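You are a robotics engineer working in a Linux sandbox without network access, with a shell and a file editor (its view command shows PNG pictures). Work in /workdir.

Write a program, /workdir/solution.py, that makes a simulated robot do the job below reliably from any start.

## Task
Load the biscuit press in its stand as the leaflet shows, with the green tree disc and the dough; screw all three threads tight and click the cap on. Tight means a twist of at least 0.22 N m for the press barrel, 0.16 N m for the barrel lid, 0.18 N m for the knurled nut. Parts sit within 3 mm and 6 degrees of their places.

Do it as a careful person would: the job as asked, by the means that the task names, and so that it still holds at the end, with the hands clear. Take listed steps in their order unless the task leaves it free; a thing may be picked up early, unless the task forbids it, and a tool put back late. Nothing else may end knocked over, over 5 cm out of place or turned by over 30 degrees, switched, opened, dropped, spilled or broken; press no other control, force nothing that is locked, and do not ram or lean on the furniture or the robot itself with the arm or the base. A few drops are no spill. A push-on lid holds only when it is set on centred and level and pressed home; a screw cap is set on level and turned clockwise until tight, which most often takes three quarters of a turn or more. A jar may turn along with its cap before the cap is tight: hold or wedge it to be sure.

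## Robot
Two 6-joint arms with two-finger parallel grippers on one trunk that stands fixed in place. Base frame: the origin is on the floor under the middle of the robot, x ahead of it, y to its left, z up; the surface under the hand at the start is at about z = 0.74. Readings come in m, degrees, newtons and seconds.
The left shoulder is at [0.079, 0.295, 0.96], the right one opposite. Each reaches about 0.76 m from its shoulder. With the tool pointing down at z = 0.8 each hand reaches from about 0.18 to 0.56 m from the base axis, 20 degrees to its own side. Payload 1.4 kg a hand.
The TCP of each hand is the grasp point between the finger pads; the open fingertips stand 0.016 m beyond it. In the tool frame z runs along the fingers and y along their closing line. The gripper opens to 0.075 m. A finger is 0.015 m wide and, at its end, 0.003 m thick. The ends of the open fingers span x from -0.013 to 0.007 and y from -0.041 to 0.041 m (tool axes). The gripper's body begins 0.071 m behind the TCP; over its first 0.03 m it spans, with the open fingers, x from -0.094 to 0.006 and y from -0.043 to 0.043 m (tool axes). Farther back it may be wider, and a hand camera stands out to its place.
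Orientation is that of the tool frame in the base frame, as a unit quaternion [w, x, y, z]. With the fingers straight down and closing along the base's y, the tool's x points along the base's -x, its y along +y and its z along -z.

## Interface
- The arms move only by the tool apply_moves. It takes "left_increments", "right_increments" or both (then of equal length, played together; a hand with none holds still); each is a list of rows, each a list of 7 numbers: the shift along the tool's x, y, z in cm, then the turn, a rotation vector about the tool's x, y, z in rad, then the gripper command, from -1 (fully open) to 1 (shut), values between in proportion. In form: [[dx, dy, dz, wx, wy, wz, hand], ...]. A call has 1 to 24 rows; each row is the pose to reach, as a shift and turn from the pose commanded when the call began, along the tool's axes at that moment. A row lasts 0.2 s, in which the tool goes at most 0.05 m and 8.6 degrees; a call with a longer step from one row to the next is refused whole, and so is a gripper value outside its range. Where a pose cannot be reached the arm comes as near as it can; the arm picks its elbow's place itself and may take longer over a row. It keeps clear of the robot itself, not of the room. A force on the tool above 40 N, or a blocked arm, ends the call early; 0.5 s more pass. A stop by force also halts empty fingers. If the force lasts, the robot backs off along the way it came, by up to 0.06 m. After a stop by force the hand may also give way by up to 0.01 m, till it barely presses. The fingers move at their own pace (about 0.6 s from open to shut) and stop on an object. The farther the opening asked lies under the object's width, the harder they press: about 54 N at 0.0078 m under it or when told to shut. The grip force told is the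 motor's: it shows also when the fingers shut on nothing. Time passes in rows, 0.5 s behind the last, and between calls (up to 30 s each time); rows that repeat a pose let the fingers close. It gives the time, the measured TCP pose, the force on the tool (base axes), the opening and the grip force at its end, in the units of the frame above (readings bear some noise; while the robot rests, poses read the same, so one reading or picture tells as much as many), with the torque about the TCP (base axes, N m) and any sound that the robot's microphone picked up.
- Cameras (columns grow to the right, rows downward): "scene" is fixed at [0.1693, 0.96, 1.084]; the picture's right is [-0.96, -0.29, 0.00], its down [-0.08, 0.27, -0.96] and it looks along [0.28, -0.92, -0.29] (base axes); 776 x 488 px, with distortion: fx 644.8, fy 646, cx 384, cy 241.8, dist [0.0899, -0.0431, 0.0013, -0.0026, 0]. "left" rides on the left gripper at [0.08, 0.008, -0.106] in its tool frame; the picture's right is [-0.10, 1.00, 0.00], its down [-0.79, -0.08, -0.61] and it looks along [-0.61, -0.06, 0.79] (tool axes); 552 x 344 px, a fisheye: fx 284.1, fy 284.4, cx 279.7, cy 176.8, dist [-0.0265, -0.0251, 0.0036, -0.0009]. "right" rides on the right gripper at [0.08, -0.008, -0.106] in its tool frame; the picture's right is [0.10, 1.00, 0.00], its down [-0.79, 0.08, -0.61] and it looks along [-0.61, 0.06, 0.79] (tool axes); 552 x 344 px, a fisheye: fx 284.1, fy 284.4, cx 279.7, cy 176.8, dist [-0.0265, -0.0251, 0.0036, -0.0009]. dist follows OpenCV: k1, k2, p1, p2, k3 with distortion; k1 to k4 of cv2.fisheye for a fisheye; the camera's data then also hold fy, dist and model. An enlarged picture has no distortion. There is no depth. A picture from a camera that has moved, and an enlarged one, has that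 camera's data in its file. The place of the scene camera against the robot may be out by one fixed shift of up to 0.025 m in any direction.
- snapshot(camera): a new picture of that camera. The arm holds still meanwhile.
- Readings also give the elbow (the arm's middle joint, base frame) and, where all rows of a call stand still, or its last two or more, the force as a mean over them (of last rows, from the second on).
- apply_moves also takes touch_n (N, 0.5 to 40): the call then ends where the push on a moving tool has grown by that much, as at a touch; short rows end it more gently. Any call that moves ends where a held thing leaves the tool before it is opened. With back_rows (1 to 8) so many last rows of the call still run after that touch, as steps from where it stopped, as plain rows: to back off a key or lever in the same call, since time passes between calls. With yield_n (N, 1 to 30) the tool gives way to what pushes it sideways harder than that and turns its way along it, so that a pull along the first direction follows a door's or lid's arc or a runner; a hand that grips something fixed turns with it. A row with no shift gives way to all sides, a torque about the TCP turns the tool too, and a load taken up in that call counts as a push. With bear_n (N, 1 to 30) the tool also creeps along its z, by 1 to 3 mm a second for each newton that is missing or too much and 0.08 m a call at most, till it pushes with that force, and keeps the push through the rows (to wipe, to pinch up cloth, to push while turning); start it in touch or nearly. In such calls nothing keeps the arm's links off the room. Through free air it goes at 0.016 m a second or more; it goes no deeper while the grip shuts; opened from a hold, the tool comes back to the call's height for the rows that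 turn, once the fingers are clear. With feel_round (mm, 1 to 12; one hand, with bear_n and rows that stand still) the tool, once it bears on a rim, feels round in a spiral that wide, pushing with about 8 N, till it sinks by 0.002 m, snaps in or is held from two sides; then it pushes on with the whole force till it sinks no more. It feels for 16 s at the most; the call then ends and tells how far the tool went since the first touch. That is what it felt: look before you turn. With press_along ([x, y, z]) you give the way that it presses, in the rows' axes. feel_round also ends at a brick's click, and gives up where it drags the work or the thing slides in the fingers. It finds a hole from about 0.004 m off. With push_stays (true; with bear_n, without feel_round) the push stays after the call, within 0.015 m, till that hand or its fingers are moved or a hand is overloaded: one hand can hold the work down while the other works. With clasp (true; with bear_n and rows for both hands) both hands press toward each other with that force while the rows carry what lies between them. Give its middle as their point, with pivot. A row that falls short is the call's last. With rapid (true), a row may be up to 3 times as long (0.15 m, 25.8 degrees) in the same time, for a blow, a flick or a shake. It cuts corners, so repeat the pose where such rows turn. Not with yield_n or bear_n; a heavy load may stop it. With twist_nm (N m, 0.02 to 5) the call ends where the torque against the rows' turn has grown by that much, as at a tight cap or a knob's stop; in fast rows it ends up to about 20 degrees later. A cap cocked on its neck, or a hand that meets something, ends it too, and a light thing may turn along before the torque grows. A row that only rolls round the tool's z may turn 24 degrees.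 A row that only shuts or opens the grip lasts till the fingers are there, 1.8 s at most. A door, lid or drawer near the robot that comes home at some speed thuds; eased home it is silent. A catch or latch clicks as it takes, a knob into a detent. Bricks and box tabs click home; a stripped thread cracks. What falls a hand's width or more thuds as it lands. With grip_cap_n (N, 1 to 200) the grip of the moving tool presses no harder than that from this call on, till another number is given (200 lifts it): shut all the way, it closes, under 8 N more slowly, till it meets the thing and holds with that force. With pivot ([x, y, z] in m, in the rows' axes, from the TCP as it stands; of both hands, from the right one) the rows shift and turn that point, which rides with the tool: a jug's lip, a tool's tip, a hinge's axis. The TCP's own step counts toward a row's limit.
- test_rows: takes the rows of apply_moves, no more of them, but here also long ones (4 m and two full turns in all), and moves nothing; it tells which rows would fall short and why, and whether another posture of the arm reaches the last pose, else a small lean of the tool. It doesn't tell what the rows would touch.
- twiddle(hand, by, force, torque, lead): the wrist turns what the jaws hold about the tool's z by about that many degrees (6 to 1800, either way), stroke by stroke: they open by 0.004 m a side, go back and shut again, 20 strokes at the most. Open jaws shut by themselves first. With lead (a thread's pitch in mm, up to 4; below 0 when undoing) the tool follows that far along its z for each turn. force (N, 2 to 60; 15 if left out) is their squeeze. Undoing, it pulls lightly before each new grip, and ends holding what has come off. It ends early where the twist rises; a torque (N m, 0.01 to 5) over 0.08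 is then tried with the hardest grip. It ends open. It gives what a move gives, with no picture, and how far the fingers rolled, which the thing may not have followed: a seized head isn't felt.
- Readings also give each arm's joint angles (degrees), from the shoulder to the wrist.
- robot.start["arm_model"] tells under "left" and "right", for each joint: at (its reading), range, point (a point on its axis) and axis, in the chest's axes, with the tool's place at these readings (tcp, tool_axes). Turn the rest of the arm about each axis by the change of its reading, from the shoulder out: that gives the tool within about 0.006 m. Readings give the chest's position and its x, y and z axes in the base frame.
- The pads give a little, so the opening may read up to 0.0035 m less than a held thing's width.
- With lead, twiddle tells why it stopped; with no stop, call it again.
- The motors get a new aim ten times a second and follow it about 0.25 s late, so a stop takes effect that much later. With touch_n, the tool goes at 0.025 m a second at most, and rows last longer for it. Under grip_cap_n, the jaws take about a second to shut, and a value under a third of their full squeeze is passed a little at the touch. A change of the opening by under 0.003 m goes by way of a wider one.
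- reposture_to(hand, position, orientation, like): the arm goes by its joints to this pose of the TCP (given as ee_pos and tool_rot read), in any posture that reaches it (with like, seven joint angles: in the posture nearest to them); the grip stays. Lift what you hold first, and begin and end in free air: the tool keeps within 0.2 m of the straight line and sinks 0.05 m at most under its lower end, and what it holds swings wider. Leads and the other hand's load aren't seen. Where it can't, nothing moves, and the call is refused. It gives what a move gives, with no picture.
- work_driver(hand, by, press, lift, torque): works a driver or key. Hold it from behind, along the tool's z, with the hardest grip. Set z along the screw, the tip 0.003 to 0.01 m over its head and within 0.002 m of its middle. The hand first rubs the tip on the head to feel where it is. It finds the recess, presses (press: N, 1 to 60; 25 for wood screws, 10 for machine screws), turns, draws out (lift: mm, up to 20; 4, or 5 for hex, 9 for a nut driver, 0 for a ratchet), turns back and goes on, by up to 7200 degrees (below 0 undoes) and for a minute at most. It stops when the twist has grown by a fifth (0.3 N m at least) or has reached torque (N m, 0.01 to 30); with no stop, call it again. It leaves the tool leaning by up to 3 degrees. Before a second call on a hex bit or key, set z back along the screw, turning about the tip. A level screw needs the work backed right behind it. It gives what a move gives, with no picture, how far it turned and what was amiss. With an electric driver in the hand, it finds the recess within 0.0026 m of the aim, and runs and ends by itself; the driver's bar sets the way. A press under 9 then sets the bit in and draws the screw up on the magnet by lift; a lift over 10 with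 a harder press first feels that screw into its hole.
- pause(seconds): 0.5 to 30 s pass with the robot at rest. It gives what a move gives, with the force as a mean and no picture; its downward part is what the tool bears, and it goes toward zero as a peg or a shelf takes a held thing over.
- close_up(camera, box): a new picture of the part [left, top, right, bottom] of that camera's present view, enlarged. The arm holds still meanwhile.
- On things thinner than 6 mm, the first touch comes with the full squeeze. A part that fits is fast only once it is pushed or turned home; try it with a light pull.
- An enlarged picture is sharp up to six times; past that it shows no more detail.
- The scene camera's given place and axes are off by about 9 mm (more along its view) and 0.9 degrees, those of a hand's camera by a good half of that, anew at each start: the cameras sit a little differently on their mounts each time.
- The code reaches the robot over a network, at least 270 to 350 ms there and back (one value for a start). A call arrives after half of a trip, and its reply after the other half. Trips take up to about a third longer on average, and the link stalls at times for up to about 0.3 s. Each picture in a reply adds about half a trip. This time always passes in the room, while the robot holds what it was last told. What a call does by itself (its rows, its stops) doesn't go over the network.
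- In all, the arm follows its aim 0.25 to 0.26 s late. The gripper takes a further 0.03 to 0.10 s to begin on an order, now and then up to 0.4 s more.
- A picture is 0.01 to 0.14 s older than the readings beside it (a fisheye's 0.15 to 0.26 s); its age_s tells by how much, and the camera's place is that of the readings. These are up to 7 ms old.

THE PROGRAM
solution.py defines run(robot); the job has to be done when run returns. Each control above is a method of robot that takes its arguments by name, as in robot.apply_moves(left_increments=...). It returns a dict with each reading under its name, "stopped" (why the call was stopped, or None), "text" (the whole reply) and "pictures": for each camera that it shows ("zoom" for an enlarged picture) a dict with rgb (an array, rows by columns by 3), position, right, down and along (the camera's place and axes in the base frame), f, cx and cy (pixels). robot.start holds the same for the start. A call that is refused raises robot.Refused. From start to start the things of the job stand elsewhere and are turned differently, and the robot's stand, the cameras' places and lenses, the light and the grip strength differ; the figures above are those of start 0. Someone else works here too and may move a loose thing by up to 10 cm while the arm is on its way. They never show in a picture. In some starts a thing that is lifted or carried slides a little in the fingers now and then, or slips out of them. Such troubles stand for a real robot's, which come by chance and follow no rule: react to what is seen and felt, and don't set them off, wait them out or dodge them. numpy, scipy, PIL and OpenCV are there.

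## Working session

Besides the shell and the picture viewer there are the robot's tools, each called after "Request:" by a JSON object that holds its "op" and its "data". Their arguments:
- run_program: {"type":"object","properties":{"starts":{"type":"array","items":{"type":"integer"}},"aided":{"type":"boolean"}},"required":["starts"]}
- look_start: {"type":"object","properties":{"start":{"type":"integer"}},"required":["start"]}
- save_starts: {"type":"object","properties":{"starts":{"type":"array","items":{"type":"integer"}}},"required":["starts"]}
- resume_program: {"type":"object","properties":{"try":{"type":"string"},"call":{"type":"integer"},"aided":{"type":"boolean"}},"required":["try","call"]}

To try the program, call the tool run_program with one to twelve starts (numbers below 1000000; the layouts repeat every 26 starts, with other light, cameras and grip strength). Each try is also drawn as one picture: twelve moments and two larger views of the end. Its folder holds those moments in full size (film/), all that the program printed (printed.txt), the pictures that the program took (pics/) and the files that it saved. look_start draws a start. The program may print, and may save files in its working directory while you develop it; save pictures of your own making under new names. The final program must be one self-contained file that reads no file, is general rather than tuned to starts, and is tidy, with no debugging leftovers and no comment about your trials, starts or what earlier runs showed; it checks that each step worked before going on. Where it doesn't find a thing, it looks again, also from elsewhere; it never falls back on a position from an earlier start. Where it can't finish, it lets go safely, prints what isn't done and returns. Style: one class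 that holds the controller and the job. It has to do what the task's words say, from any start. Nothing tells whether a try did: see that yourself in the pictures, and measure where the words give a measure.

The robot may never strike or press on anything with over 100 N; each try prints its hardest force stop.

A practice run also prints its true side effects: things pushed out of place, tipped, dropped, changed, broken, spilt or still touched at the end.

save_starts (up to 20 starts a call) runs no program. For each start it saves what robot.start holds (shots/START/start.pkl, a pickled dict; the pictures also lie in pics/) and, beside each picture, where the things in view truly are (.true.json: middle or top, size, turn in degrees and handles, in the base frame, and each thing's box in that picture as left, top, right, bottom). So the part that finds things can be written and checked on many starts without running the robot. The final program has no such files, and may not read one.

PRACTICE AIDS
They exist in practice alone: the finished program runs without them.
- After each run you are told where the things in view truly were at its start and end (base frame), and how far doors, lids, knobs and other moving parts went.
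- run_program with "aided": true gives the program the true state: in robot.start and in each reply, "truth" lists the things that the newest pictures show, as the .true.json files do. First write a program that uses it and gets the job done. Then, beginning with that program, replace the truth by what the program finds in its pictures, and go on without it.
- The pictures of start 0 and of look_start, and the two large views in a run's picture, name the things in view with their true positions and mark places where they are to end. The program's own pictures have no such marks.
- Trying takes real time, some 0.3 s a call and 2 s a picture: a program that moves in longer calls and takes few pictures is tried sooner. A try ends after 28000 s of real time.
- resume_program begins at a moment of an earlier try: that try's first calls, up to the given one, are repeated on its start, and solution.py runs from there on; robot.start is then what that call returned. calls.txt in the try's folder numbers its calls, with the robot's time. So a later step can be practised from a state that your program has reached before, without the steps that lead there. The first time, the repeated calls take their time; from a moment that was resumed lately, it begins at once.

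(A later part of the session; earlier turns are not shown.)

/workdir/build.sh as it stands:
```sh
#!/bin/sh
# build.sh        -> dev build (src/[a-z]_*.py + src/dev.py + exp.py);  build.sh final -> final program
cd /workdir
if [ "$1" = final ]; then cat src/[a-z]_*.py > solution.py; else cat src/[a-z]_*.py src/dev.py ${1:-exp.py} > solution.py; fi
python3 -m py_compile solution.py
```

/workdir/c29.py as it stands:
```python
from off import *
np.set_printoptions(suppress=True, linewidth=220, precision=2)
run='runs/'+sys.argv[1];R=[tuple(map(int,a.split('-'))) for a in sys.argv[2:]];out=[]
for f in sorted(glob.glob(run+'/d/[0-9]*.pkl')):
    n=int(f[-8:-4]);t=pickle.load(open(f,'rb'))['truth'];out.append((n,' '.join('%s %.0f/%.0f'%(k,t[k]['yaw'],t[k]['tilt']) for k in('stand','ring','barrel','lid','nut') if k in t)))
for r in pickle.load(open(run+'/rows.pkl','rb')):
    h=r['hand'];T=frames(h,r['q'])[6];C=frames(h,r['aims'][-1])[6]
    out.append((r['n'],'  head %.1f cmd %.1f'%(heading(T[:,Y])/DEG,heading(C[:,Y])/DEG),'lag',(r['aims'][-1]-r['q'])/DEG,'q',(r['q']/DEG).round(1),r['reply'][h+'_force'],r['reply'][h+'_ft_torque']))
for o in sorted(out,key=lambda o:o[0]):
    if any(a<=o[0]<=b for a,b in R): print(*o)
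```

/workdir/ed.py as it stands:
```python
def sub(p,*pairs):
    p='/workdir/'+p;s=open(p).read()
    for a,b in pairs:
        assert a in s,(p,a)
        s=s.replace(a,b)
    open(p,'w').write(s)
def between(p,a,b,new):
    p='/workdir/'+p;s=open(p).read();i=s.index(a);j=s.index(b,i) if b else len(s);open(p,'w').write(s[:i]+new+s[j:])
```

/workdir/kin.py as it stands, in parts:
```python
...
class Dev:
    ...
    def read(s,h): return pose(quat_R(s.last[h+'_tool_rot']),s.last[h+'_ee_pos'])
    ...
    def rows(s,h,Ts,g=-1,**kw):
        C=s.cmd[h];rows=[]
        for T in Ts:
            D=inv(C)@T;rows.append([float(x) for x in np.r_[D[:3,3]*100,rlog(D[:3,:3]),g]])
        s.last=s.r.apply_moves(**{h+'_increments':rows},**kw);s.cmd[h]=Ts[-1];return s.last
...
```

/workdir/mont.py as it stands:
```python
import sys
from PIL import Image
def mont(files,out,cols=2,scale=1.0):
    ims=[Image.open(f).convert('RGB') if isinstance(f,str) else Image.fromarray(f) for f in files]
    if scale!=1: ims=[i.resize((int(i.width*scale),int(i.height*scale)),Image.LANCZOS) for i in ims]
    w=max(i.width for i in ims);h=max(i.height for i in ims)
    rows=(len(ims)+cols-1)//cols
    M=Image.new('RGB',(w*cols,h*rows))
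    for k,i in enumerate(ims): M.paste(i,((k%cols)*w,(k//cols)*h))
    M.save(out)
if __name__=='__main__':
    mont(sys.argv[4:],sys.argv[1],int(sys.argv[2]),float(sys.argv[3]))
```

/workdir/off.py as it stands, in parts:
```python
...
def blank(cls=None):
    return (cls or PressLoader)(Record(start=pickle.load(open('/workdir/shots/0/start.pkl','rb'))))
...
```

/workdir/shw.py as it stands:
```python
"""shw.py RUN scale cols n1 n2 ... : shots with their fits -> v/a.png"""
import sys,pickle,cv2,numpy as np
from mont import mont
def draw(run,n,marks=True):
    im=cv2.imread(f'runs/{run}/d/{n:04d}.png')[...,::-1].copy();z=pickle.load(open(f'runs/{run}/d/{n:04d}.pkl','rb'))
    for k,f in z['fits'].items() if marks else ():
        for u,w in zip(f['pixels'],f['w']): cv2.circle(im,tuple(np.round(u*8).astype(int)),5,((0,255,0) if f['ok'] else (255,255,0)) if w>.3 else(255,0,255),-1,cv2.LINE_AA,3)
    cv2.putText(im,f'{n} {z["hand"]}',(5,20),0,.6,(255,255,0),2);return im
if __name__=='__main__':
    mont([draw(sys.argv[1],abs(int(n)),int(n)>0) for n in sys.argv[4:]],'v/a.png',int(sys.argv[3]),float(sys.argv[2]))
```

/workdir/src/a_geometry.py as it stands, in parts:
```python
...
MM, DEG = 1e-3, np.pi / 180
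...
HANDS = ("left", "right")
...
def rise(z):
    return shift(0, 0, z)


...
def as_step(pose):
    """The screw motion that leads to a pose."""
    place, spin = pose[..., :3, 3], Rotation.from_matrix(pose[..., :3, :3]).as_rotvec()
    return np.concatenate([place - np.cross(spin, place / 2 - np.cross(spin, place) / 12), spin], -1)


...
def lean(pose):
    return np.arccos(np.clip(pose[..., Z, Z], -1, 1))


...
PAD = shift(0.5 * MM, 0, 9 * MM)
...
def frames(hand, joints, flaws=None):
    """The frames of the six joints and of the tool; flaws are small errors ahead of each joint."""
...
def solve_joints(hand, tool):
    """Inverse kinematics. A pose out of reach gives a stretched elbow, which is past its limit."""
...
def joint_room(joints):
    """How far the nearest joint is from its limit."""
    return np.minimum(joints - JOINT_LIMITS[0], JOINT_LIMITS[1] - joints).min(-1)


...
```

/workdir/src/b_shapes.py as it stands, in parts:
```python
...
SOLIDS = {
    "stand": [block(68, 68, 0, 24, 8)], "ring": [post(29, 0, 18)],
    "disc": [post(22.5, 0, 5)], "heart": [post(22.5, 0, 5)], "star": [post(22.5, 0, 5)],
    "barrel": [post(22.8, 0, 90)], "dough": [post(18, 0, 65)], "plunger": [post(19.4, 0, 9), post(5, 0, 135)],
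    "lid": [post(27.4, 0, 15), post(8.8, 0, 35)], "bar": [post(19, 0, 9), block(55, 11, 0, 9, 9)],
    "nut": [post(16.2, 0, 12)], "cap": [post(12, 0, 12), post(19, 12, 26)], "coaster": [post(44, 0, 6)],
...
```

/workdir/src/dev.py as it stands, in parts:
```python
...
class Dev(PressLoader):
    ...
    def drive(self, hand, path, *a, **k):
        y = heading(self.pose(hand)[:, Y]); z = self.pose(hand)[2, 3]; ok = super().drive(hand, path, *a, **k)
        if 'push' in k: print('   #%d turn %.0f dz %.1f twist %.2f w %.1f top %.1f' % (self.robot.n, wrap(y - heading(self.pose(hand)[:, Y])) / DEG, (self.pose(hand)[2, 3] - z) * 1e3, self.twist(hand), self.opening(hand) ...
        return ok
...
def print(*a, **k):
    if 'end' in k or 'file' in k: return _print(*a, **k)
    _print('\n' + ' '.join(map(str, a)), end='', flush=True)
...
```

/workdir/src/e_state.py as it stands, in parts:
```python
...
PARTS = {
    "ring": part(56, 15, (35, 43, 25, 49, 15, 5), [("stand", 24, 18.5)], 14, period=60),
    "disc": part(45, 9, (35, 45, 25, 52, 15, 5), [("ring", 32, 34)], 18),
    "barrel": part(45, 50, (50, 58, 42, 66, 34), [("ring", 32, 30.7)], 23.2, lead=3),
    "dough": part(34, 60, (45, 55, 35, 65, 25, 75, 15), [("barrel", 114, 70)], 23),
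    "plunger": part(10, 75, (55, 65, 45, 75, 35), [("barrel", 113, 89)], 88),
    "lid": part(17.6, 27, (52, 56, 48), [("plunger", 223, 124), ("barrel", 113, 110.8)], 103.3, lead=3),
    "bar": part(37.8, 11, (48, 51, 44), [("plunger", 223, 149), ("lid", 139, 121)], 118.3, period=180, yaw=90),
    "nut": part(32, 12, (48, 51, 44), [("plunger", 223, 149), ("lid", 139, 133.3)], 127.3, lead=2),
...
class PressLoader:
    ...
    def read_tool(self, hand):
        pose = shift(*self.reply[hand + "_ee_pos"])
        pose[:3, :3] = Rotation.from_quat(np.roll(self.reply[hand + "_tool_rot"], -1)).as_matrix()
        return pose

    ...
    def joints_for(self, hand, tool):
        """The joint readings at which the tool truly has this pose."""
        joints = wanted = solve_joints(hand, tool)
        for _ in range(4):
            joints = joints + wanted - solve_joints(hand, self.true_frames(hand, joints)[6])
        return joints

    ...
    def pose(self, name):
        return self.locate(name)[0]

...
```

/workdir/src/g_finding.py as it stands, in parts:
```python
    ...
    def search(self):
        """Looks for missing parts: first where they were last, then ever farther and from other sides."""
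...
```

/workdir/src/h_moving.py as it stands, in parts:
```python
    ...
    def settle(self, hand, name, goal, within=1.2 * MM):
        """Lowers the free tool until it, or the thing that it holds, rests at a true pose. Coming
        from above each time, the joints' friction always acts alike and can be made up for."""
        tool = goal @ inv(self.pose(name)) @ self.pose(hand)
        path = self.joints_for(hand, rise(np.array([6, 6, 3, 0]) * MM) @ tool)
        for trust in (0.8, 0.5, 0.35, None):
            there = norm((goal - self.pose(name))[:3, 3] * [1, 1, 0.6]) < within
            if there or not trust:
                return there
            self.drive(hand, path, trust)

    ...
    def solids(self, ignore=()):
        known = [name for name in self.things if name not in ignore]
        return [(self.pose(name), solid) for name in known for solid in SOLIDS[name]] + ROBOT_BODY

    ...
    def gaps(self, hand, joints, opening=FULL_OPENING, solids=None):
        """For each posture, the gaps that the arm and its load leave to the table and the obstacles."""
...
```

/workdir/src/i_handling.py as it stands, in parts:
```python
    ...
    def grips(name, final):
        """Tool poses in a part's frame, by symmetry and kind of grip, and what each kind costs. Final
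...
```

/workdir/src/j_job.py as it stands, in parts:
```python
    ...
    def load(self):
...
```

```bash
cd /workdir; cat > lq <<'E'
#!/bin/sh
# lq [run] : brief log
cd /workdir; W=${W:-170} ./lg $1 | grep -v -E '^   #[0-9]+[lr] |^   #[0-9]+[lr]$|^   width|the torque grew|turn [0-9]{2,3} dz|_held call|wide (left|right)$' | awk '/ turn -?[0-9] dz/{printf "%s%s", (t?" ":"   " $1 " twist "), $7; t=1; next} {if(t)print ""; t=0; print}' | sed -E 's/  +/ /g; s/\[ /[/g'
E
chmod +x lq; ./lq
```

```text
 #8 wide left stand ring disc barrel dough plunger lid bar nut cap
 #19 wide left ring disc barrel dough plunger lid bar nut cap
 #31 wide left dough
== checkpoint ring call 60 time 96.8 real 91
PICK ring left cost 5.0 pitch 43 at [659.54 145.31 739.97] tilt 0 
LOWER ring stand True [0.2 -0.4 9.6] [-0.7 1.1 3.2] lean 0.2 grip [-3.1 0. -1.4 -0. 0.1 -0.1] [-1.3, 0.2, 1.1]
>> ring foot [-0.1 -0.5 13.7] lean 0.4 yaw -0.0 stand [391.8 42.8] 68.6 TRUE [0. 0. 14.] 9.0 0 [0.392, 0.04] 68.0
== checkpoint disc call 90 time 146.6 real 134
PICK disc left cost 3.7 pitch 35 at [568.18 317.37 757.43] tilt 0 
LOWER disc ring True [0. 0.3 2.6] [0. 0.3 2.6] lean 0.3 grip [1.4 -0. 1.8 -0.3 0.2 0.3] [-0.5, 1.0, 0.6]
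>> disc foot [-0.1 0.1 17.7] lean 0.3 yaw -0.1 stand [391.2 42.7] 68.4 TRUE [0. 1. 17.5] -178.0 0 [0.392, 0.04] 68.0
== checkpoint barrel call 127 time 201.9 real 181
PICK barrel left cost 0.0 pitch 50 at [545.56 142.68 740.01] tilt 0 
LOWER barrel ring True [0.1 0.8 3.9] [0.4 -0.3 -0.2] lean 0.2 grip [0.4 -0.4 0.4 -0.1 -0.5 0.2] [0.6, -0.3, -0.6]
 #200 twist 0.33 0.28 0.40 0.52 0.73
>> barrel foot [-0.3 0.2 22.9] lean 0.2 yaw 0.4 stand [392.3 43.6] 67.8 TRUE [0. 0. 23.] -65.0 0 [0.392, 0.041] 67.0
== checkpoint dough call 210 time 369.3 real 355
PICK dough left cost 2.1 pitch 55 at [332.66 446.48 758.02] tilt 90 
LOWER dough barrel True [0.2 0.5 48.5] [-0.1 1.8 -1. ] lean 0.8 grip [0.6 0.3 -1.6 0.2 -0.5 -0.1] [0.0, -0.7, 1.6]
>> dough foot [0.9 0.3 23.1] lean 1.1 yaw -1.5 stand [392.7 43.7] 67.9 TRUE [1. 2. 22.5] 69.0 0 [0.392, 0.041] 67.0
== checkpoint plunger call 242 time 428.5 real 399
PICK plunger right cost 0.0 pitch 55 at [473.05 -79.64 739.95] tilt 0 
LOWER plunger barrel True [0.7 -0.8 27.4] [0.2 1.9 2.5] lean 0.4 grip [1.3 0.1 0.5 0.2 0.4 -0.1] [1.5, 0.0, 0.3]
>> plunger foot [0.2 0.3 88.6] lean 0.2 yaw -0.1 stand [392.2 43.7] 67.8 TRUE [0. 0. 87.5] -159.0 0 [0.392, 0.041] 67.0
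== checkpoint lid call 277 time 483.1 real 445
PICK lid right cost 0.7 pitch 52 at [546.92 15.68 740.02] tilt 0 
LOWER lid plunger True [-0.1 0.5 103.1] [-0.3 -0.8 0.8] lean 0.1 grip [1.1 0. 1.6 -0.3 0.2 0.4] [-0.1, -0.2, 1.6]
LOWER lid barrel True [0.7 0.5 6. ] [0.9 0.4 0. ] lean 0.3 grip [1.2 0. 1.3 -0.2 0.3 0.3] [-0.5, 0.0, 1.8]
 #373 twist 0.24 0.23 0.28 0.25 0.36 0.33 0.45 0.66
>> lid foot [-0.2 -0.1 103.6] lean 0.0 yaw 0.2 stand [392.8 43.9] 67.3 TRUE [0. 0. 103.5] -60.0 0 [0.392, 0.041] 67.0
== checkpoint bar call 386 time 703.2 real 701
PICK bar left cost 4.0 pitch 51 at [639.74 24.45 740. ] tilt 0 
LOWER bar plunger True [0.6 -0.4 77.8] [-0.4 0.4 -0.7] lean 0.3 grip [1.3 0.2 1.5 0.7 1.1 -1.1] [0.6, 0.7, 0.7]
LOWER bar lid True [0.5 0.2 20.7] [-0.5 0. 0.5] lean 0.3 grip [1.3 0.2 1.7 0.8 1.2 -1.2] [-0.5, 0.5, 0.8]
>> bar foot [0.5 -0.2 118.4] lean 1.4 yaw 89.9 stand [392.5 44. ] 67.3 TRUE [0. 0. 118.5] 156.0 0 [0.392, 0.041] 67.0
== checkpoint nut call 429 time 770.3 real 756
PICK nut right cost 2.5 pitch 48 at [495.05 -378.35 739.68] tilt 0 
LOWER nut plunger True [-0.2 0.8 76.2] [-0.7 -1.2 0.7] lean 0.3 grip [-5.3 -0. 2.6 0.2 0.3 -0.2] [0.9, -0.3, 0.6]
LOWER nut lid False [-0.4 0.7 9.9] [2.7 2.6 5. ] lean 1.0 grip [-5.5 0. 2.8 0.2 0. -0.2] [-2.6, -2.6, 2.8]
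LOWER nut lid True [-0.5 0.7 7.6] [0.6 -1.2 -0.3] lean 0.1 grip [-4.9 0.1 1.9 0.2 -0.5 -0.1] [0.5, -0.4, -1.4]
 #532 twist 0.21 0.30 0.35 0.39 0.41 0.52
>> nut foot [0.2 0.1 127.6] lean 0.3 yaw -0.2 stand [392.4 42.6] 67.2 TRUE [0. 0. 127.] 174.0 0 [0.392, 0.041] 67.0
== checkpoint cap call 543 time 988.9 real 1041
PICK cap right cost 0.6 pitch 45 at [550.48 -149.41 739.87] tilt 0 
LOWER cap plunger True [-0.6 0.4 12.4] [-0.4 0.6 1.6] lean 0.1 grip [0.4 0.1 1. 0.1 0.4 -0.1] [0.3, 0.1, 0.6]
 #580 twist 0.02 -0.01 -0.02
 #583 apply_moves heard: snap 
 #583 twist 0.04 0.00
>> cap foot [0.3 0.1 211.8] lean 0.7 yaw -0.2 stand [392.5 42.4] 67.2 TRUE [0. -1. 211.] 1.0 0 [0.392, 0.041] 67.0
The press is loaded, its three threads are tight and the cap has clicked on.
```

```bash
cd /workdir && export OMP_NUM_THREADS=1 OPENBLAS_NUM_THREADS=1; ./lg | grep -A14 "PICK nut"; python3 c29.py 030_start1 434-448 | cut -c1-170;  ./lg | grep -E "turn [0-9]{2,3} dz" | awk '{printf "%s/%s/%.1f ", $3,$7,0}END{print ""}'; ./lg | grep -E "turn [0-9]{2,3} dz" | sed -E 's/.*top ([0-9.]+) pad \[([^]]*)\].*/\1 \2/' | awk '{printf "%.1f ", $4-$1}'
```

```text
PICK nut right cost 2.5 pitch 48 at [ 495.05 -378.35  739.68] tilt 0 
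   #435r nut 0.72/2/1.8
   #438r nut 0.53/5/1.4
   width 0.0306 51.2
== checkpoint nut_held call 444 time 797.6 real 773
   #447r plunger 0.67/8/2.1 nut 0.58/1/3.3
   #448l plunger 0.68/4/2.0 nut 0.75/2/2.2
   #452r plunger 0.64/9/2.0 nut 0.53/0/0.8
   #453l plunger 0.73/0/1.2 nut 0.78/2/2.2
LOWER nut plunger True [-0.2  0.8 76.2] [-0.7 -1.2  0.7] lean 0.3 grip [-5.3 -0.   2.6  0.2  0.3 -0.2] [0.9, -0.3, 0.6]
   #462r stand 0.90/0/0.1 lid 0.58/0/0.6 nut 0.57/0/0.5
   #463l lid 0.60/1/0.9 nut 0.68/0/0.3
   #467r stand 0.36/0/0.3 MISS-lid 0.21/0/0.2 nut 0.55/0/0.4
   #468l lid 0.57/2/0.4 MISS-nut 0.23/2/1.1
   #472r stand 0.36/1/0.4 lid 0.37/2/0.6 nut 0.50/0/0.5
434   head 77.7 cmd 77.4 lag [-0.19  0.38  0.8  -1.03  0.34 -0.11] q [-11.4  19.6 136.5 -22.5  89.1   2.3] [-0.1, 0.9, 1.2] [0.02, 0.06, -0.05]
435 stand 67/0 ring 4/0 barrel -67/0 lid -60/0 nut 164/0
436   head 77.8 cmd 77.4 lag [-0.18  0.34  0.4  -0.23  0.39 -0.07] q [-11.4  19.6 136.8 -23.1  89.    2.2] [-1.5, -0.2, 0.7] [-0.02, 0.03, -0.04]
437   head 77.9 cmd 77.5 lag [ 0.34  0.59 -0.51 -0.23  0.61  0.54] q [-11.2  30.7 133.6 -31.   88.9   2.4] [-1.8, 0.4, 0.8] [0.01, 0.01, -0.02]
438 stand 67/0 ring 4/0 barrel -67/0 lid -60/0 nut 164/0
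439   head 78.1 cmd 77.8 lag [ 0.33  0.6  -0.62 -0.34  0.5   0.42] q [-11.1  32.2 133.  -31.7  88.9   2.4] [-1.2, 0.0, 0.9] [0.01, 0.03, -0.01]
440   head 78.1 cmd 77.8 lag [ 0.14  0.5  -0.41 -0.34  0.38  0.29] q [-10.9  35.5 131.4 -33.5  89.    2.5] [-2.2, 0.5, 1.7] [0.01, 0.06, 0.02]
441   head 77.7 cmd 77.4 lag [-0.18  0.68 -0.17 -0.08  0.14  0.1 ] q [-11.1  35.3 131.2 -33.7  89.3   2.5] [0.2, -0.5, 1.1] [-0.01, -0.01, 0.01]
442   head 78.2 cmd 78.3 lag [ 0.    0.55 -0.39 -0.33  0.04 -0.09] q [-10.9  35.4 132.  -33.5  88.9   2.4] [0.1, 0.4, 1.8] [-0.02, 0.03, -0.05]
443   head 78.3 cmd 78.4 lag [ 0.06  0.55 -0.25 -0.18 -0.07  0.05] q [-11.   35.4 132.  -33.7  88.9   2.2] [-0.5, -0.6, 0.5] [0.01, -0.04, -0.02]
444   head 78.1 cmd 78.3 lag [-0.08 -0.77 -0.5   0.68 -0.2  -0.17] q [-11.   27.3 131.8 -25.2  88.9   2.4] [0.7, -0.4, -1.5] [-0.01, -0.02, -0.02]
445   head 105.5 cmd 105.2 lag [-0.16  0.89 -1.68 -0.08  0.07  0.13] q [ 52.4  15.   92.2  32.9 114.5  28.6] [-1.9, -0.9, -1.6] [0.0, 0.05, 0.05]
446   head 23.6 cmd 22.9 lag [ 0.26  0.35 -0.45  0.45 -0.42 -0.39] q [  2.6 -13.4  91.1  80.1  51.4 -55.6] [-1.3, -0.3, -0.9] [0.06, 0.03, 0.05]
447 stand 67/0 ring 4/0 barrel -67/0 lid -60/0 nut -168/1
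448 stand 67/0 ring 4/0 barrel -67/0 lid -60/0 nut -168/1
50/0.10/0.0 100/0.10/0.0 100/0.10/0.0 99/0.13/0.0 99/0.12/0.0 99/0.03/0.0 100/0.06/0.0 99/0.07/0.0 100/0.08/0.0 59/0.02/0.0 55/0.05/0.0 85/0.12/0.0 85/0.08/0.0 85/0.11/0.0 85/0.05/0.0 85/0.08/0.0 85/0.08/0.0 85/0.08/0.0 85/0.14/0.0 85/0.07/0.0 73/0.01/0.0 34/0.06/0.0 120/0.06/0.0 120/0.08/0.0 120/0.10/0.0 120/0.05/0.0 120/0.08/0.0 120/0.11/0.0 120/0.04/0.0 120/0.08/0.0 90/-0.01/0.0 
50.0 50.1 49.7 48.9 48.9 48.8 48.4 48.9 48.5 49.1 28.3 4.7 4.8 5.4 5.4 6.1 6.3 6.0 5.7 6.8 7.1 9.0 10.9 10.7 10.7 9.6 11.5 9.8 10.2 10.6 11.8 
```

```bash
cd /workdir && export OMP_NUM_THREADS=1 OPENBLAS_NUM_THREADS=1; cat > c31.py <<'E'
from off import *
import re
np.set_printoptions(suppress=True, linewidth=220, precision=1)
for run in sys.argv[1:]:
    log=open('runs/%s/log.txt'%run).read();rows={r['n']:r for r in pickle.load(open('runs/%s/rows.pkl'%run,'rb'))}
    for n in PARTS:
        k,s=pickle.load(open('runs/%s/state_%s_held.pkl'%(run,n),'rb'))
        a=(as_step(inv(PAD)@s['value'][n]@s['plan_used'].put@PAD)*U)[[0,2]]
        b=np.array(re.search(r'LOWER %s .*grip \[([^]]*)\]'%n,log).group(1).split(),float)[[0,2]]
        P=[frames(rows[i]['hand'],rows[i]['q'])[6]@PAD for i in range(k-5,k) if i in rows]
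        print(n,'miss',a,'vision adds',b-a,[rows[i]['by'][:3] for i in range(k-5,k) if i in rows],*[(inv(P[-1])@p)[:3,3]*1e3-[a[0],0,a[1]] for p in P[1:]],'el %.0f'%(rows[k]['q'][2]/DEG))
E
python3 c31.py 027_start2 030_start1
```

```text
ring miss [-2.1 -0.6] vision adds [ 0.5 -0.5] ['dri', 'dri', 'dri', 'pic'] [-3.6 -0.9  0.2] [ 0.8 -0.4 -0.4] [2.1 0.  0.6] el 115
disc miss [-2.9 -2.5] vision adds [-1.5  1.6] ['dri', 'dri', 'dri', 'pic'] [ 3.7  2.8 -0.8] [ 4.  -1.   1.5] [2.9 0.  2.5] el 85
barrel miss [-0.6  0.4] vision adds [-0.7  1.5] ['dri', 'dri', 'dri', 'pic'] [-4.7  1.7  0.4] [ 0.9 -0.  -0.5] [ 0.6  0.  -0.4] el 142
dough miss [-1.5 -1.4] vision adds [ 0.3 -1.7] ['pic', 'dri', 'dri', 'pic'] [ -6.1  -1.1 -14.4] [ 0.2  0.1 -0.1] [ 1.5 -0.   1.4] el 53
plunger miss [2.8 0.2] vision adds [0.2 0.6] ['dri', 'dri', 'dri', 'pic'] [ 3.3  4.7 -0.2] [-3.3  0.1 -0.4] [-2.8  0.  -0.2] el 108
lid miss [0.7 1. ] vision adds [-0.6  0. ] ['dri', 'dri', 'dri', 'pic'] [-3.8  3.5  0. ] [-0.1  1.1 -1.2] [-0.7 -0.  -1. ] el 111
bar miss [-0.2 -0.3] vision adds [-1.6  0. ] ['dri', 'dri', 'dri', 'pic'] [-0.1 -0.6 -3.1] [ 0.2 -0.7  0.1] [ 0.2 -0.   0.3] el 108
nut miss [ 1.2 -2.1] vision adds [-0.1 -0.1] ['dri', 'dri', 'dri', 'pic'] [ 3.9  1.8 -0.9] [-1.4  0.6  1.4] [-1.2  0.   2.1] el 151
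cap miss [ 1.  -0.3] vision adds [0.2 0. ] ['pic', 'dri', 'dri', 'pic'] [ -5.4  -0.7 -13.8] [-0.9 -0.5  0.3] [-1.   0.   0.3] el 137
ring miss [-1.8 -0.9] vision adds [-1.3 -0.5] ['dri', 'dri', 'dri', 'dri', 'pic'] [ 1.7 -0.6  4.9] [ 1.1  4.8 -1.7] [1.7 0.3 1.4] [1.8 0.  0.9] el 26
disc miss [2.4 0.1] vision adds [-1.   1.7] ['dri', 'dri', 'dri', 'dri', 'pic'] [-1.1 -2.3  0.9] [ 0.9 -2.8 -1.2] [-3.4 -1.2 -1.1] [-2.4  0.  -0.1] el 86
barrel miss [-0.8  0.2] vision adds [1.2 0.2] ['dri', 'dri', 'dri', 'pic'] [-1.7 -0.7 -0.7] [ 0.4 -0.3 -0.2] [ 0.8  0.  -0.2] el 113
dough miss [ 0.1 -0.5] vision adds [ 0.5 -1.1] ['dri', 'dri', 'dri', 'dri', 'pic'] [0.7 2.8 0.8] [-0.2  0.3 -1.7] [0.4 2.  0.6] [-0.1  0.   0.5] el 116
plunger miss [ 1.6 -0.3] vision adds [-0.3  0.8] ['dri', 'dri', 'dri', 'dri', 'pic'] [ 1.9 -0.5 -0.3] [-2.2 -3.8 -0.4] [-1.7 -0.2  0.1] [-1.6  0.   0.3] el 129
lid miss [2.  0.1] vision adds [-0.9  1.5] ['dri', 'dri', 'dri', 'dri', 'pic'] [-4.1  1.9  0.9] [ 0.4 -2.5 -0.6] [-1.2  0.1 -0.2] [-2.   0.  -0.1] el 95
bar miss [ 1.9 -0.4] vision adds [-0.6  1.9] ['dri', 'dri', 'dri', 'dri', 'pic'] [-2.9  0.2  0.6] [ 0.3  2.1 -1.3] [-0.3 -0.4 -0.2] [-1.9  0.   0.4] el 59
nut miss [-4.8  1.1] vision adds [-0.5  1.5] ['dri', 'dri', 'dri', 'dri', 'pic'] [0.8 0.4 0.1] [-3.8 -1.6  0.4] [ 4.9  0.4 -1.1] [ 4.8 -0.  -1.1] el 132
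cap miss [ 0.9 -0.8] vision adds [-0.5  1.8] ['dri', 'dri', 'dri', 'dri', 'pic'] [ 2.6  1.1 -0.1] [ 1.2 -1.8 -0.6] [-0.7 -0.2  0.2] [-0.9  0.   0.8] el 107
```

```bash
cd /workdir && python3 - <<'E'
from ed import *
sub('src/h_moving.py',
('''        """Lowers the free tool until it, or the thing that it holds, rests at a true pose. Coming
        from above each time, the joints' friction always acts alike and can be made up for."""
''','''        """Lowers the free tool until it, or the thing that it holds, rests at a true pose. As every
        joint comes from the same side each time, its friction always acts alike and is made up for."""
'''),
('''        path = self.joints_for(hand, rise(np.array([6, 6, 3, 0]) * MM) @ tool)
''','''        high, low = self.joints_for(hand, rise(np.array([6 * MM, 0])) @ tool)
        path = low + np.outer([1, 1, 0.5, 0], np.copysign(np.maximum(np.abs(high - low), 0.2 * DEG), high - low))
'''),
('for trust in (0.8, 0.5, 0.35, None)','for trust in (0.9, 0.6, 0.5, None)'))
sub('src/dev.py',
('''        if 'push' in k: print(''','''        if sys._getframe(1).f_code.co_name == 'settle': print(' s%.1f' % (norm((frames(hand, path[-1])[6] - self.read_tool(hand))[:3, 3]) * 1e3), end='')
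        if 'push' in k: print('''))
sub('src/e_state.py',('period=180, yaw=90)','period=180, yaw=91)'))
E
./build.sh
```

```text
(no output)
```

Request:
{"op": "run_program", "data": {"starts": [4], "aided": true}}

```text
start 4: the program ran to its end; ended at 916 s after 486 calls; force stops 0; side effects: none; picture: runs/031_start4/film.png
truly, at the start (base frame, m): filling stand middle [0.499, 0.074, 0.752], turned 48.0 degrees; disc ring middle [0.251, -0.029, 0.749], turned 4.0 degrees; tree disc middle [0.281, 0.238, 0.76], turned -32.0 degrees; chilled dough roll middle [0.272, 0.086, 0.772], turned -119.0 degrees; press plunger middle [0.473, -0.075, 0.807], turned 147.0 degrees; finger bar middle [0.596, -0.271, 0.744], turned 131.0 degrees; press barrel middle [0.502, 0.24, 0.785], turned -72.0 degrees; barrel lid middle [0.595, -0.111, 0.757], turned -161.0 degrees; knurled nut middle [0.693, -0.012, 0.746], turned -111.0 degrees; push cap middle [0.755, -0.137, 0.753], turned -9.0 degrees; heart disc middle [0.347, 0.196, 0.76], turned -32.0 degrees; disc rest middle [0.281, 0.238, 0.749], turned -32.0 degrees; star disc middle [0.216, 0.28, 0.76], turned -32.0 degrees; dough coaster middle [0.159, 0.194, 0.743], turned -45.0 degrees
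truly, at the end (base frame, m): filling stand middle [0.499, 0.073, 0.752], turned 46.0 degrees; disc ring middle [0.499, 0.073, 0.763], turned -76.0 degrees; tree disc middle [0.499, 0.073, 0.76], turned -6.0 degrees; chilled dough roll middle [0.499, 0.072, 0.795], turned -150.0 degrees; press plunger middle [0.499, 0.074, 0.895], turned 158.0 degrees; finger bar middle [0.499, 0.074, 0.863], turned 137.0 degrees; press barrel middle [0.499, 0.073, 0.808], turned 71.0 degrees; barrel lid middle [0.499, 0.073, 0.861], turned 33.0 degrees; knurled nut middle [0.693, -0.012, 0.746], turned -111.0 degrees; push cap middle [0.755, -0.137, 0.753], turned -9.0 degrees; star disc middle [0.216, 0.28, 0.76], turned -32.0 degrees; disc rest middle [0.281, 0.238, 0.749], turned -32.0 degrees; heart disc middle [0.347, 0.196, 0.76], turned -32.0 degrees; dough coaster middle [0.159, 0.194, 0.743], turned -45.0 degrees
calls 486 pics 134 real 869 in calls 743
```

```bash
cd /workdir; ./lq; ./lg | grep -o -E "( s[0-9.]+)+" | tr '\n' '|'
```

```text
 #8 wide left stand ring disc barrel dough plunger lid bar nut cap
 #19 wide left ring disc barrel dough plunger lid bar nut cap
 #27 wide left ring disc dough lid
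 #32 wide left ring disc
 #50 wide right disc
== checkpoint ring call 56 time 92.0 real 81
PICK ring right cost 3.2 pitch 35 at [248.44 -30.88 740.01] tilt 0 
LOWER ring stand True [-0.1 -0.3 8.3] [0.8 0.5 5.7] lean 0.3 grip [-4.6 -0. 0.5 -0.3 -0.6 -0.1] [-2.5, -2.0, -0.2]
>> ring foot [0.2 0.1 13.7] lean 0.3 yaw 0.6 stand [493.6 81.3] 49.8 TRUE [0. 0. 14.] -71.0 0 [0.499, 0.074] 48.0
== checkpoint disc call 83 time 132.2 real 116
PICK disc left cost 5.3 pitch 5 at [269.01 239.36 755.18] tilt 0 
LOWER disc ring True [-0.1 0.9 0.4] [-0.1 0.9 0.4] lean 0.3 grip [0.9 -0. -1.5 -0.4 -0.4 -0. ] [0.6, 0.1, 0.8]
>> disc foot [0.1 -0.2 17.8] lean 0.6 yaw 0.0 stand [493.4 81.5] 49.6 TRUE [0. 0. 17.5] 0.0 0 [0.499, 0.074] 48.0
== checkpoint barrel call 123 time 193.1 real 168
PICK barrel left cost 0.0 pitch 50 at [489.99 248.48 740. ] tilt 0 
LOWER barrel ring True [0. -0.3 6.1] [1. 1.2 0.2] lean 0.2 grip [0.8 0.2 -0.7 0. -0.4 0. ] [1.6, -0.3, 0.7]
 #197 twist 0.09 0.42 0.44 0.52
>> barrel foot [-0.2 0.2 22.7] lean 0.3 yaw 0.6 stand [493.1 83. ] 49.6 TRUE [0. 0. 23.] 76.0 0 [0.499, 0.074] 48.0
== checkpoint dough call 206 time 360.9 real 331
PICK dough right cost 0.5 pitch 45 at [265.12 88.79 739.99] tilt 0 
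LOWER dough barrel True [-0.5 -0.2 47.5] [-0.9 -0.5 1.1] lean 0.5 grip [-0.1 -0.3 -4. -0.3 0.2 0.2] [0.8, -0.1, 0.8]
>> dough foot [-1.3 -0.7 23.6] lean 0.8 yaw -0.0 stand [492.8 84.1] 49.8 TRUE [2. -1. 22.5] -150.0 0 [0.499, 0.074] 48.0
== checkpoint plunger call 236 time 414.2 real 369
PICK plunger right cost 0.0 pitch 55 at [470.9 -65.57 739.96] tilt 0 
LOWER plunger barrel True [0.3 0.4 26.2] [0.5 0.8 0.8] lean 0.1 grip [-2.4 0.1 1.7 0.1 0.1 -0.1] [-0.1, -0.3, 0.3]
>> plunger foot [-0.4 0. 88.4] lean 0.6 yaw 0.0 stand [492.3 84.3] 49.8 TRUE [0. 0. 87.5] 156.0 0 [0.499, 0.074] 48.0
== checkpoint lid call 268 time 462.2 real 409
PICK lid right cost 0.7 pitch 52 at [594.96 -96.18 739.99] tilt 0 
LOWER lid plunger True [-0.2 1.1 105.2] [0.5 0.4 1.6] lean 0.1 grip [0.6 -0. 0.7 -0.1 0.5 -0.4] [-0.2, 1.0, 0.5]
LOWER lid barrel True [-0.3 -0.8 5.3] [0.6 0.1 1. ] lean 0.1 grip [0.7 -0.1 0.4 -0.1 0.4 -0.4] [0.1, -0.1, 2.0]
 #367 twist 0.21 0.30 0.34 0.36 0.31 0.29 0.39 0.23 -0.02 0.43 0.51 0.62
>> lid foot [-0.2 -0.1 103.1] lean 0.1 yaw 0.0 stand [492.7 85. ] 48.1 TRUE [0. 0. 103.5] 33.0 0 [0.499, 0.073] 46.0
== checkpoint bar call 389 time 680.4 real 638
PICK bar right cost 16.8 pitch 51 at [600.06 -256.01 739.91] tilt 0 VIA [0.31 0.38]
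PICK bar left cost 6.6 pitch 44 at [313.44 385.58 740. ] tilt 0 
LOWER bar plunger True [0.6 0.7 78.2] [0.1 0.5 2. ] lean 0.4 grip [-0. -0. 0.8 0.6 0.5 -0.5] [0.3, -0.4, 0.3]
LOWER bar lid True [0.5 -0.2 20.3] [-0.1 1.3 0.1] lean 0.1 grip [-0. -0. 0.8 0.7 0.6 -0.6] [-2.4, 0.4, 0.4]
>> bar foot [0.3 0.1 117.7] lean 1.5 yaw 91.2 stand [493.2 85. ] 48.1 TRUE [0. 1. 118.5] 137.0 0 [0.499, 0.073] 46.0
== checkpoint nut call 459 time 807.6 real 738
 #463 wide left nut
Trying again: no grip on the nut can bring it to its place.
Trying again: no grip on the nut can bring it to its place.
Trying again: no grip on the nut can bring it to its place.
 #473 wide left nut
Trying again: no grip on the nut can bring it to its place.
 #477 wide left nut
Trying again: no grip on the nut can bring it to its place.
Trying again: no grip on the nut can bring it to its place.
 #484 wide left nut
Trying again: no grip on the nut can bring it to its place.
Stopped: the nut could not be put in its place. Not done: nut, cap.

 s1.2| s1.3 s2.2 s1.1| s1.7 s1.3| s1.2| s5.1 s2.1 s2.3| s2.1 s2.8 s5.3| s2.7 s3.9 s1.0| s1.7 s3.3 s0.7| s3.8 s1.9 s1.5| s1.8| s1.7 s1.3| s4.8 s0.7| s2.1 s2.1 s1.0| s2.1 s1.0| s1.1| s2.5 s2.1 s2.6| s1.6 s2.4 s1.8| s1.8 s3.0 s2.8| s1.7 s0.8| s1.3 s2.8 s3.3| s1.3| s2.0 s0.8| s1.3 s0.6| s3.2 s1.0| s2.8 s2.5 s1.1| s0.8|
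```

```bash
cd /workdir && export OMP_NUM_THREADS=1 OPENBLAS_NUM_THREADS=1; ./lg | grep -A22 "checkpoint nut"; cat c22.py; python3 shw.py 031_start4 .6 3 462 464 467 2>&1 | tail -1
```

```text
== checkpoint nut call 459 time 807.6 real 738
   #462l MISS-nut 0.16/2/1.5
   #463 wide left nut
   #464l nut 0.73/0/1.1
Trying again: no grip on the nut can bring it to its place.
   #466l nut 0.76/7/2.7
   #467 wide left
Trying again: no grip on the nut can bring it to its place.
   #469l nut 0.51/10/2.7
   #470 wide left
Trying again: no grip on the nut can bring it to its place.
   #472l MISS-nut 0.17/1/0.6
   #473 wide left nut
   #474l nut 0.75/0/0.9
Trying again: no grip on the nut can bring it to its place.
   #476l MISS-nut 0.06/0/0.3
   #477 wide left nut
   #478l nut 0.75/0/0.9
Trying again: no grip on the nut can bring it to its place.
   #480l nut 0.75/36/8.9
   #481 wide left
Trying again: no grip on the nut can bring it to its place.
   #483l MISS-nut 0.07/0/0.6
from off import *
L=pickle.load(open('layouts.pkl','rb'))
def why(k,n,h,final=False):
    d=blank()
    for m,p in L[k][0].items(): d.assume(m,p,doubts(1,1,1))
    for m in list(PARTS)[:list(PARTS).index(n)]: d.assume(m,rise(PARTS[m].seat),doubts(1,1,1),'stand')
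    names=['table']+[m for m in d.things if m!=n for s in SOLIDS[m]]+['plate','trunk','shl','shr','own']
    g=d.grips(n,final)[0].reshape(-1,4,4);q=d.joints_for(h,d.pose(n)@g);G=d.gaps(h,q,PARTS[n].width+.02,d.solids([n]));room=joint_room(q)/DEG
    for i in np.argsort(-np.minimum(room,G.min(1)*1e3*4))[:5]:
        print(k,n,h,'pitch %.0f'%(180-lean(g[i])/DEG),((g[i]@PAD)[:3,3]*1e3).round(),(q[i]/DEG).round(),'room %.0f'%room[i],[(names[j],round(float(G[i,j])*1e3,1)) for j in np.argsort(G[i])[:2]])
why(4,'cap','right');why(12,'bar','right');why(23,'ring','right',True)
TypeError: 'NoneType' object is not subscriptable
```

View /workdir/runs/031_start4/film.png

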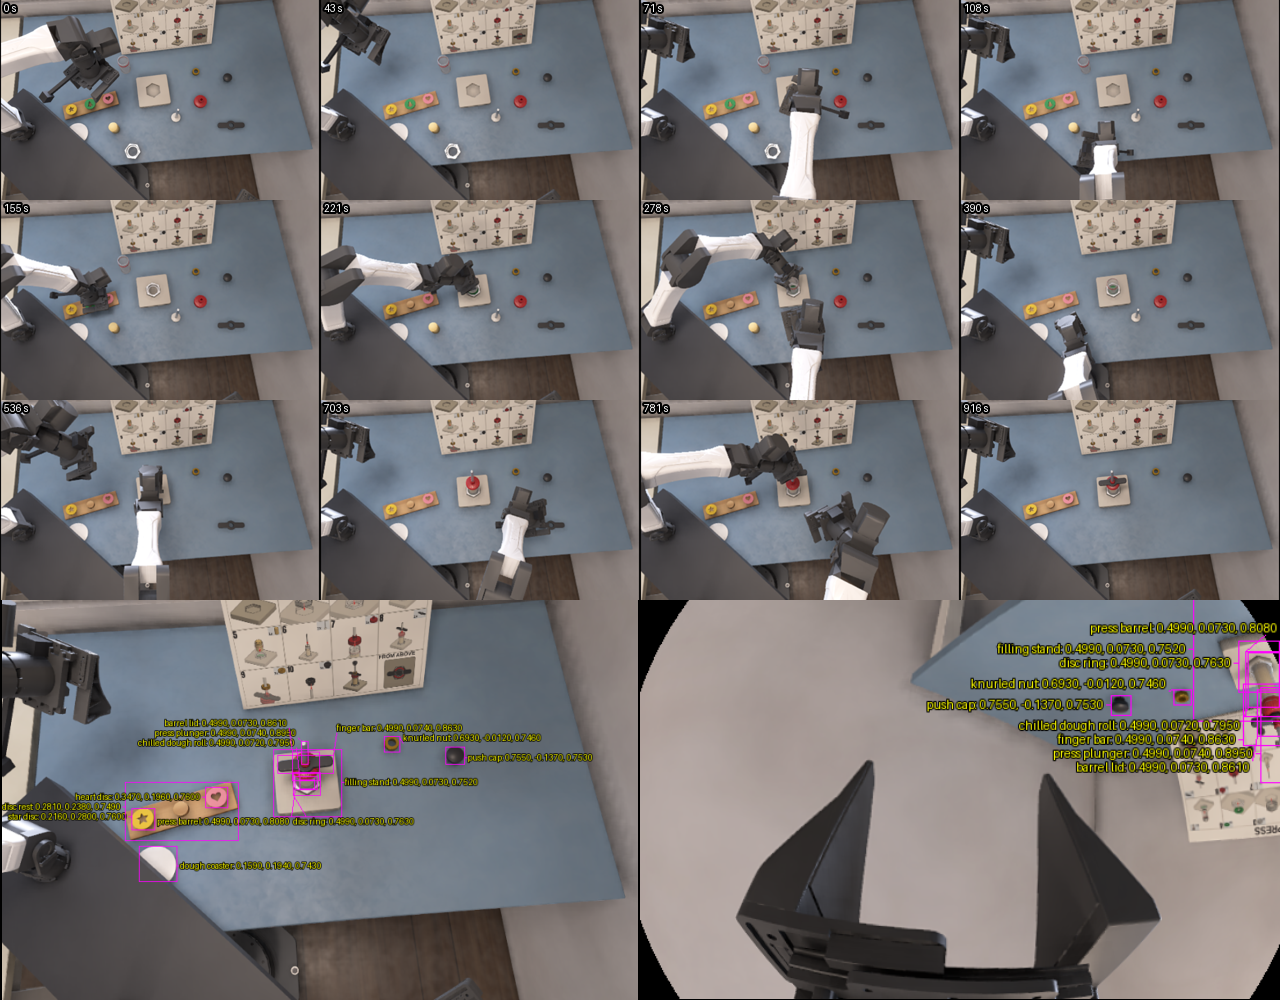

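```bash
cd /workdir && export OMP_NUM_THREADS=1 OPENBLAS_NUM_THREADS=1; python3 shw.py 031_start4 .5 6 462 464 466 472 476 480; cat >> off.py <<'E'
np.set_printoptions(suppress=True, linewidth=220, precision=2)
def state(run,tag,cls=None):
    d=blank(cls);vars(d).update(pickle.load(open('/workdir/runs/%s/state_%s.pkl'%(run,tag),'rb'))[1]);return d
def why(d,n,h,final=False,top=4):
    names=['table']+[m for m in d.things if m!=n for s in SOLIDS[m]]+['plate','trunk','shl','shr','own']
    g=d.grips(n,final)[0].reshape(-1,4,4);q=d.joints_for(h,d.pose(n)@g);G=d.gaps(h,q,PARTS[n].opening,d.solids([n]));room=joint_room(q)/DEG
    for i in np.argsort(-np.minimum(room,G.min(1)*1e3*4))[:top]:
        print(n,h,'pitch %.0f'%(180-lean(g[i])/DEG),((g[i]@PAD)[:3,3]*1e3).round(),(q[i]/DEG).round(),'room %.0f'%room[i],[(names[j],round(float(G[i,j])*1e3,1)) for j in np.argsort(G[i])[:2]])
E
cat > c32.py <<'E'
from off import *
d=state('031_start4','nut')
for h in HANDS:
    print(h)
    for i in range(6): print(as_step(d.value[h,i])*U, np.sqrt(np.diag(d.spread)[d.slot[h,i]])*U)
    print('cam',as_step(inv(d.arms[h].mount)@d.value[h,'camera'])*U,'sag',d.value[h,'sag']/DEG)
for n in (462,464,466,469,472,474,476,478,480):
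    z=pickle.load(open('runs/031_start4/d/%04d.pkl'%n,'rb'));print(n,z['poses']['nut'][:3,3]*1e3,z['camera'][:3,3],solve_joints(z['hand'],z['tool'])/DEG)
print(d.pose('nut')[:3,3]*1e3,d.pose('cap')[:3,3]*1e3)
why(d,'nut','right');why(d,'cap','right')
s=pickle.load(open('shots/4/start.pkl','rb'));print(s['arm_model']['right'], s['chest position'] if 'chest position' in s else s.keys())
E
python3 c32.py
```

```text
left
[ 0.76 -0.41 -0.75  0.07 -0.32  3.14] [0.67 0.62 0.6  0.11 0.12 0.26]
[-0.26 -0.03 -0.76  0.27 -0.06  0.08] [0.61 0.65 0.6  0.12 0.3  0.2 ]
[ 0.01 -0.03 -0.65 -0.08 -0.25 -0.06] [0.69 0.65 0.35 0.08 0.3  0.09]
[-0.13 -0.03  0.23  0.02  3.87  0.03] [0.67 0.65 0.45 0.08 0.31 0.06]
[ 0.32  0.    0.57  3.32 -0.01  0.11] [0.58 0.65 0.55 0.25 0.2  0.15]
[ 0.4  -0.12 -0.04  0.02 -0.09 -1.25] [0.58 0.54 0.55 0.2  0.16 0.24]
cam [ 2.41  0.06 -0.35  0.    0.   -0.17] sag [0.   0.04 0.03 0.31 0.29 0.  ]
right
[-0.74 -0.33  0.92  0.   -0.31  1.89] [0.69 0.63 0.62 0.1  0.13 0.28]
[-0.65  0.33  0.94  0.21 -1.05  0.04] [0.64 0.66 0.62 0.13 0.4  0.2 ]
[-0.11  0.32 -0.23 -0.07  1.05 -0.19] [0.69 0.66 0.47 0.09 0.35 0.12]
[ 0.09  0.34 -0.13  0.11 -2.92  0.24] [0.69 0.66 0.53 0.11 0.3  0.08]
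[ 0.07  0.34 -0.22 -0.16 -0.02  0.01] [0.58 0.66 0.55 0.27 0.2  0.13]
[ 0.08 -0.25  0.45 -0.   -0.04 -4.31] [0.58 0.48 0.54 0.2  0.13 0.2 ]
cam [ 4.54  1.07  0.79  0.24 -0.49  0.29] sag [ 0.    0.05 -0.01  0.25  0.2  -0.  ]
462 [690.67   6.06 739.99] [0.51 0.15 0.93] [ 25.04  60.5   38.36  46.91  84.57 -15.6 ]
464 [693.86   7.39 739.98] [0.51 0.15 0.93] [ 24.93  60.9   36.26  48.03  84.23 -15.77]
466 [695.11   6.83 740.  ] [0.51 0.15 0.93] [ 24.79  62.95  32.09  50.38  84.16 -15.79]
469 [695.05   6.34 740.03] [0.51 0.15 0.94] [ 24.9   64.2   29.39  51.56  84.17 -15.72]
472 [695.05   6.34 740.03] [0.52 0.15 0.95] [ 24.93  63.83  27.35  52.37  84.14 -15.59]
474 [697.03   3.83 739.99] [0.52 0.15 0.95] [ 24.95  64.04  26.91  52.58  84.14 -15.59]
476 [697.03   3.83 739.99] [0.54 0.22 0.89] [ 17.45  50.48  64.92  22.96  68.   -31.15]
478 [692.04   7.16 739.99] [0.54 0.22 0.88] [ 17.43  50.43  65.62  22.97  67.97 -31.17]
480 [696.29   3.25 740.07] [0.51 0.15 0.93] [ 24.94  61.93  35.3   48.96  84.13 -15.69]
[690.67   6.06 739.99] [ 756.77 -116.7   740.  ]
nut right pitch 51 [-3. -2. 15.] [23. 88. 22. 22. 86.  1.] room -0 [('table', 6.7), ('stand', 60.7)]
nut right pitch 51 [-3. -1. 15.] [25. 88. 21. 22. 95.  8.] room -1 [('table', 6.7), ('stand', 34.7)]
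nut right pitch 56 [-3. -1. 14.] [ 27.  82.  37.   9. 105.  15.] room 15 [('table', -5.1), ('stand', 11.9)]
nut right pitch 56 [-3. -1. 14.] [25. 80. 42.  5. 95.  8.] room 20 [('table', -5.1), ('stand', 34.5)]
cap right pitch 45 [-3.  0. 22.] [  19.   95.   15.   32.  111. -153.] room -35 [('table', 4.4), ('nut', 42.7)]
cap right pitch 45 [-3.  0. 22.] [  17.   84.   39.   16.  103. -163.] room -45 [('table', 4.3), ('nut', 56.8)]
cap right pitch 45 [ 0.  0. 19.] [  17.   86.   36.   17.  103. -163.] room -45 [('table', 1.5), ('nut', 55.8)]
cap right pitch 45 [-2. -1. 22.] [  9.  84.  38.  17.  76. 170.] room -52 [('table', 4.3), ('nut', 90.0)]
{'at': [-24.44, 6.54, 0.0, 101.77, 71.6, 90.59, -24.15], 'range': [[-148.0, 173.0], [-88.0, 118.0], [0.0, 0.0], [2.0, 175.0], [-88.0, 88.0], [2.0, 178.0], [-118.0, 118.0]], 'point': [[0.06, -0.3, -0.0409], [0.0782, -0.3083, 0.0], [0.0782, -0.3083, 0.0], [0.1056, -0.3207, 0.2623], [0.3345, -0.4247, 0.2423], [0.3706, -0.4411, 0.1684], [0.3345, -0.4251, 0.133]], 'axis': [[0.0, 0.0, 1.0], [0.4137, 0.9104, 0.0], [0.0, 0.0, 0.0], [0.4137, 0.9104, 0.0], [0.4137, 0.9104, 0.0], [-0.9104, 0.4137, -0.0018], [-0.0027, -0.0102, -0.9999]], 'slides': [False, False, False, False, False, False, False], 'tcp': [0.2902, -0.4263, 0.0021], 'tool_axes': [[-1.0, 0.005, 0.0026], [0.005, 0.9999, -0.0102], [-0.0027, -0.0102, -0.9999]]} [-0.0003, -0.0001, 0.96]
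```

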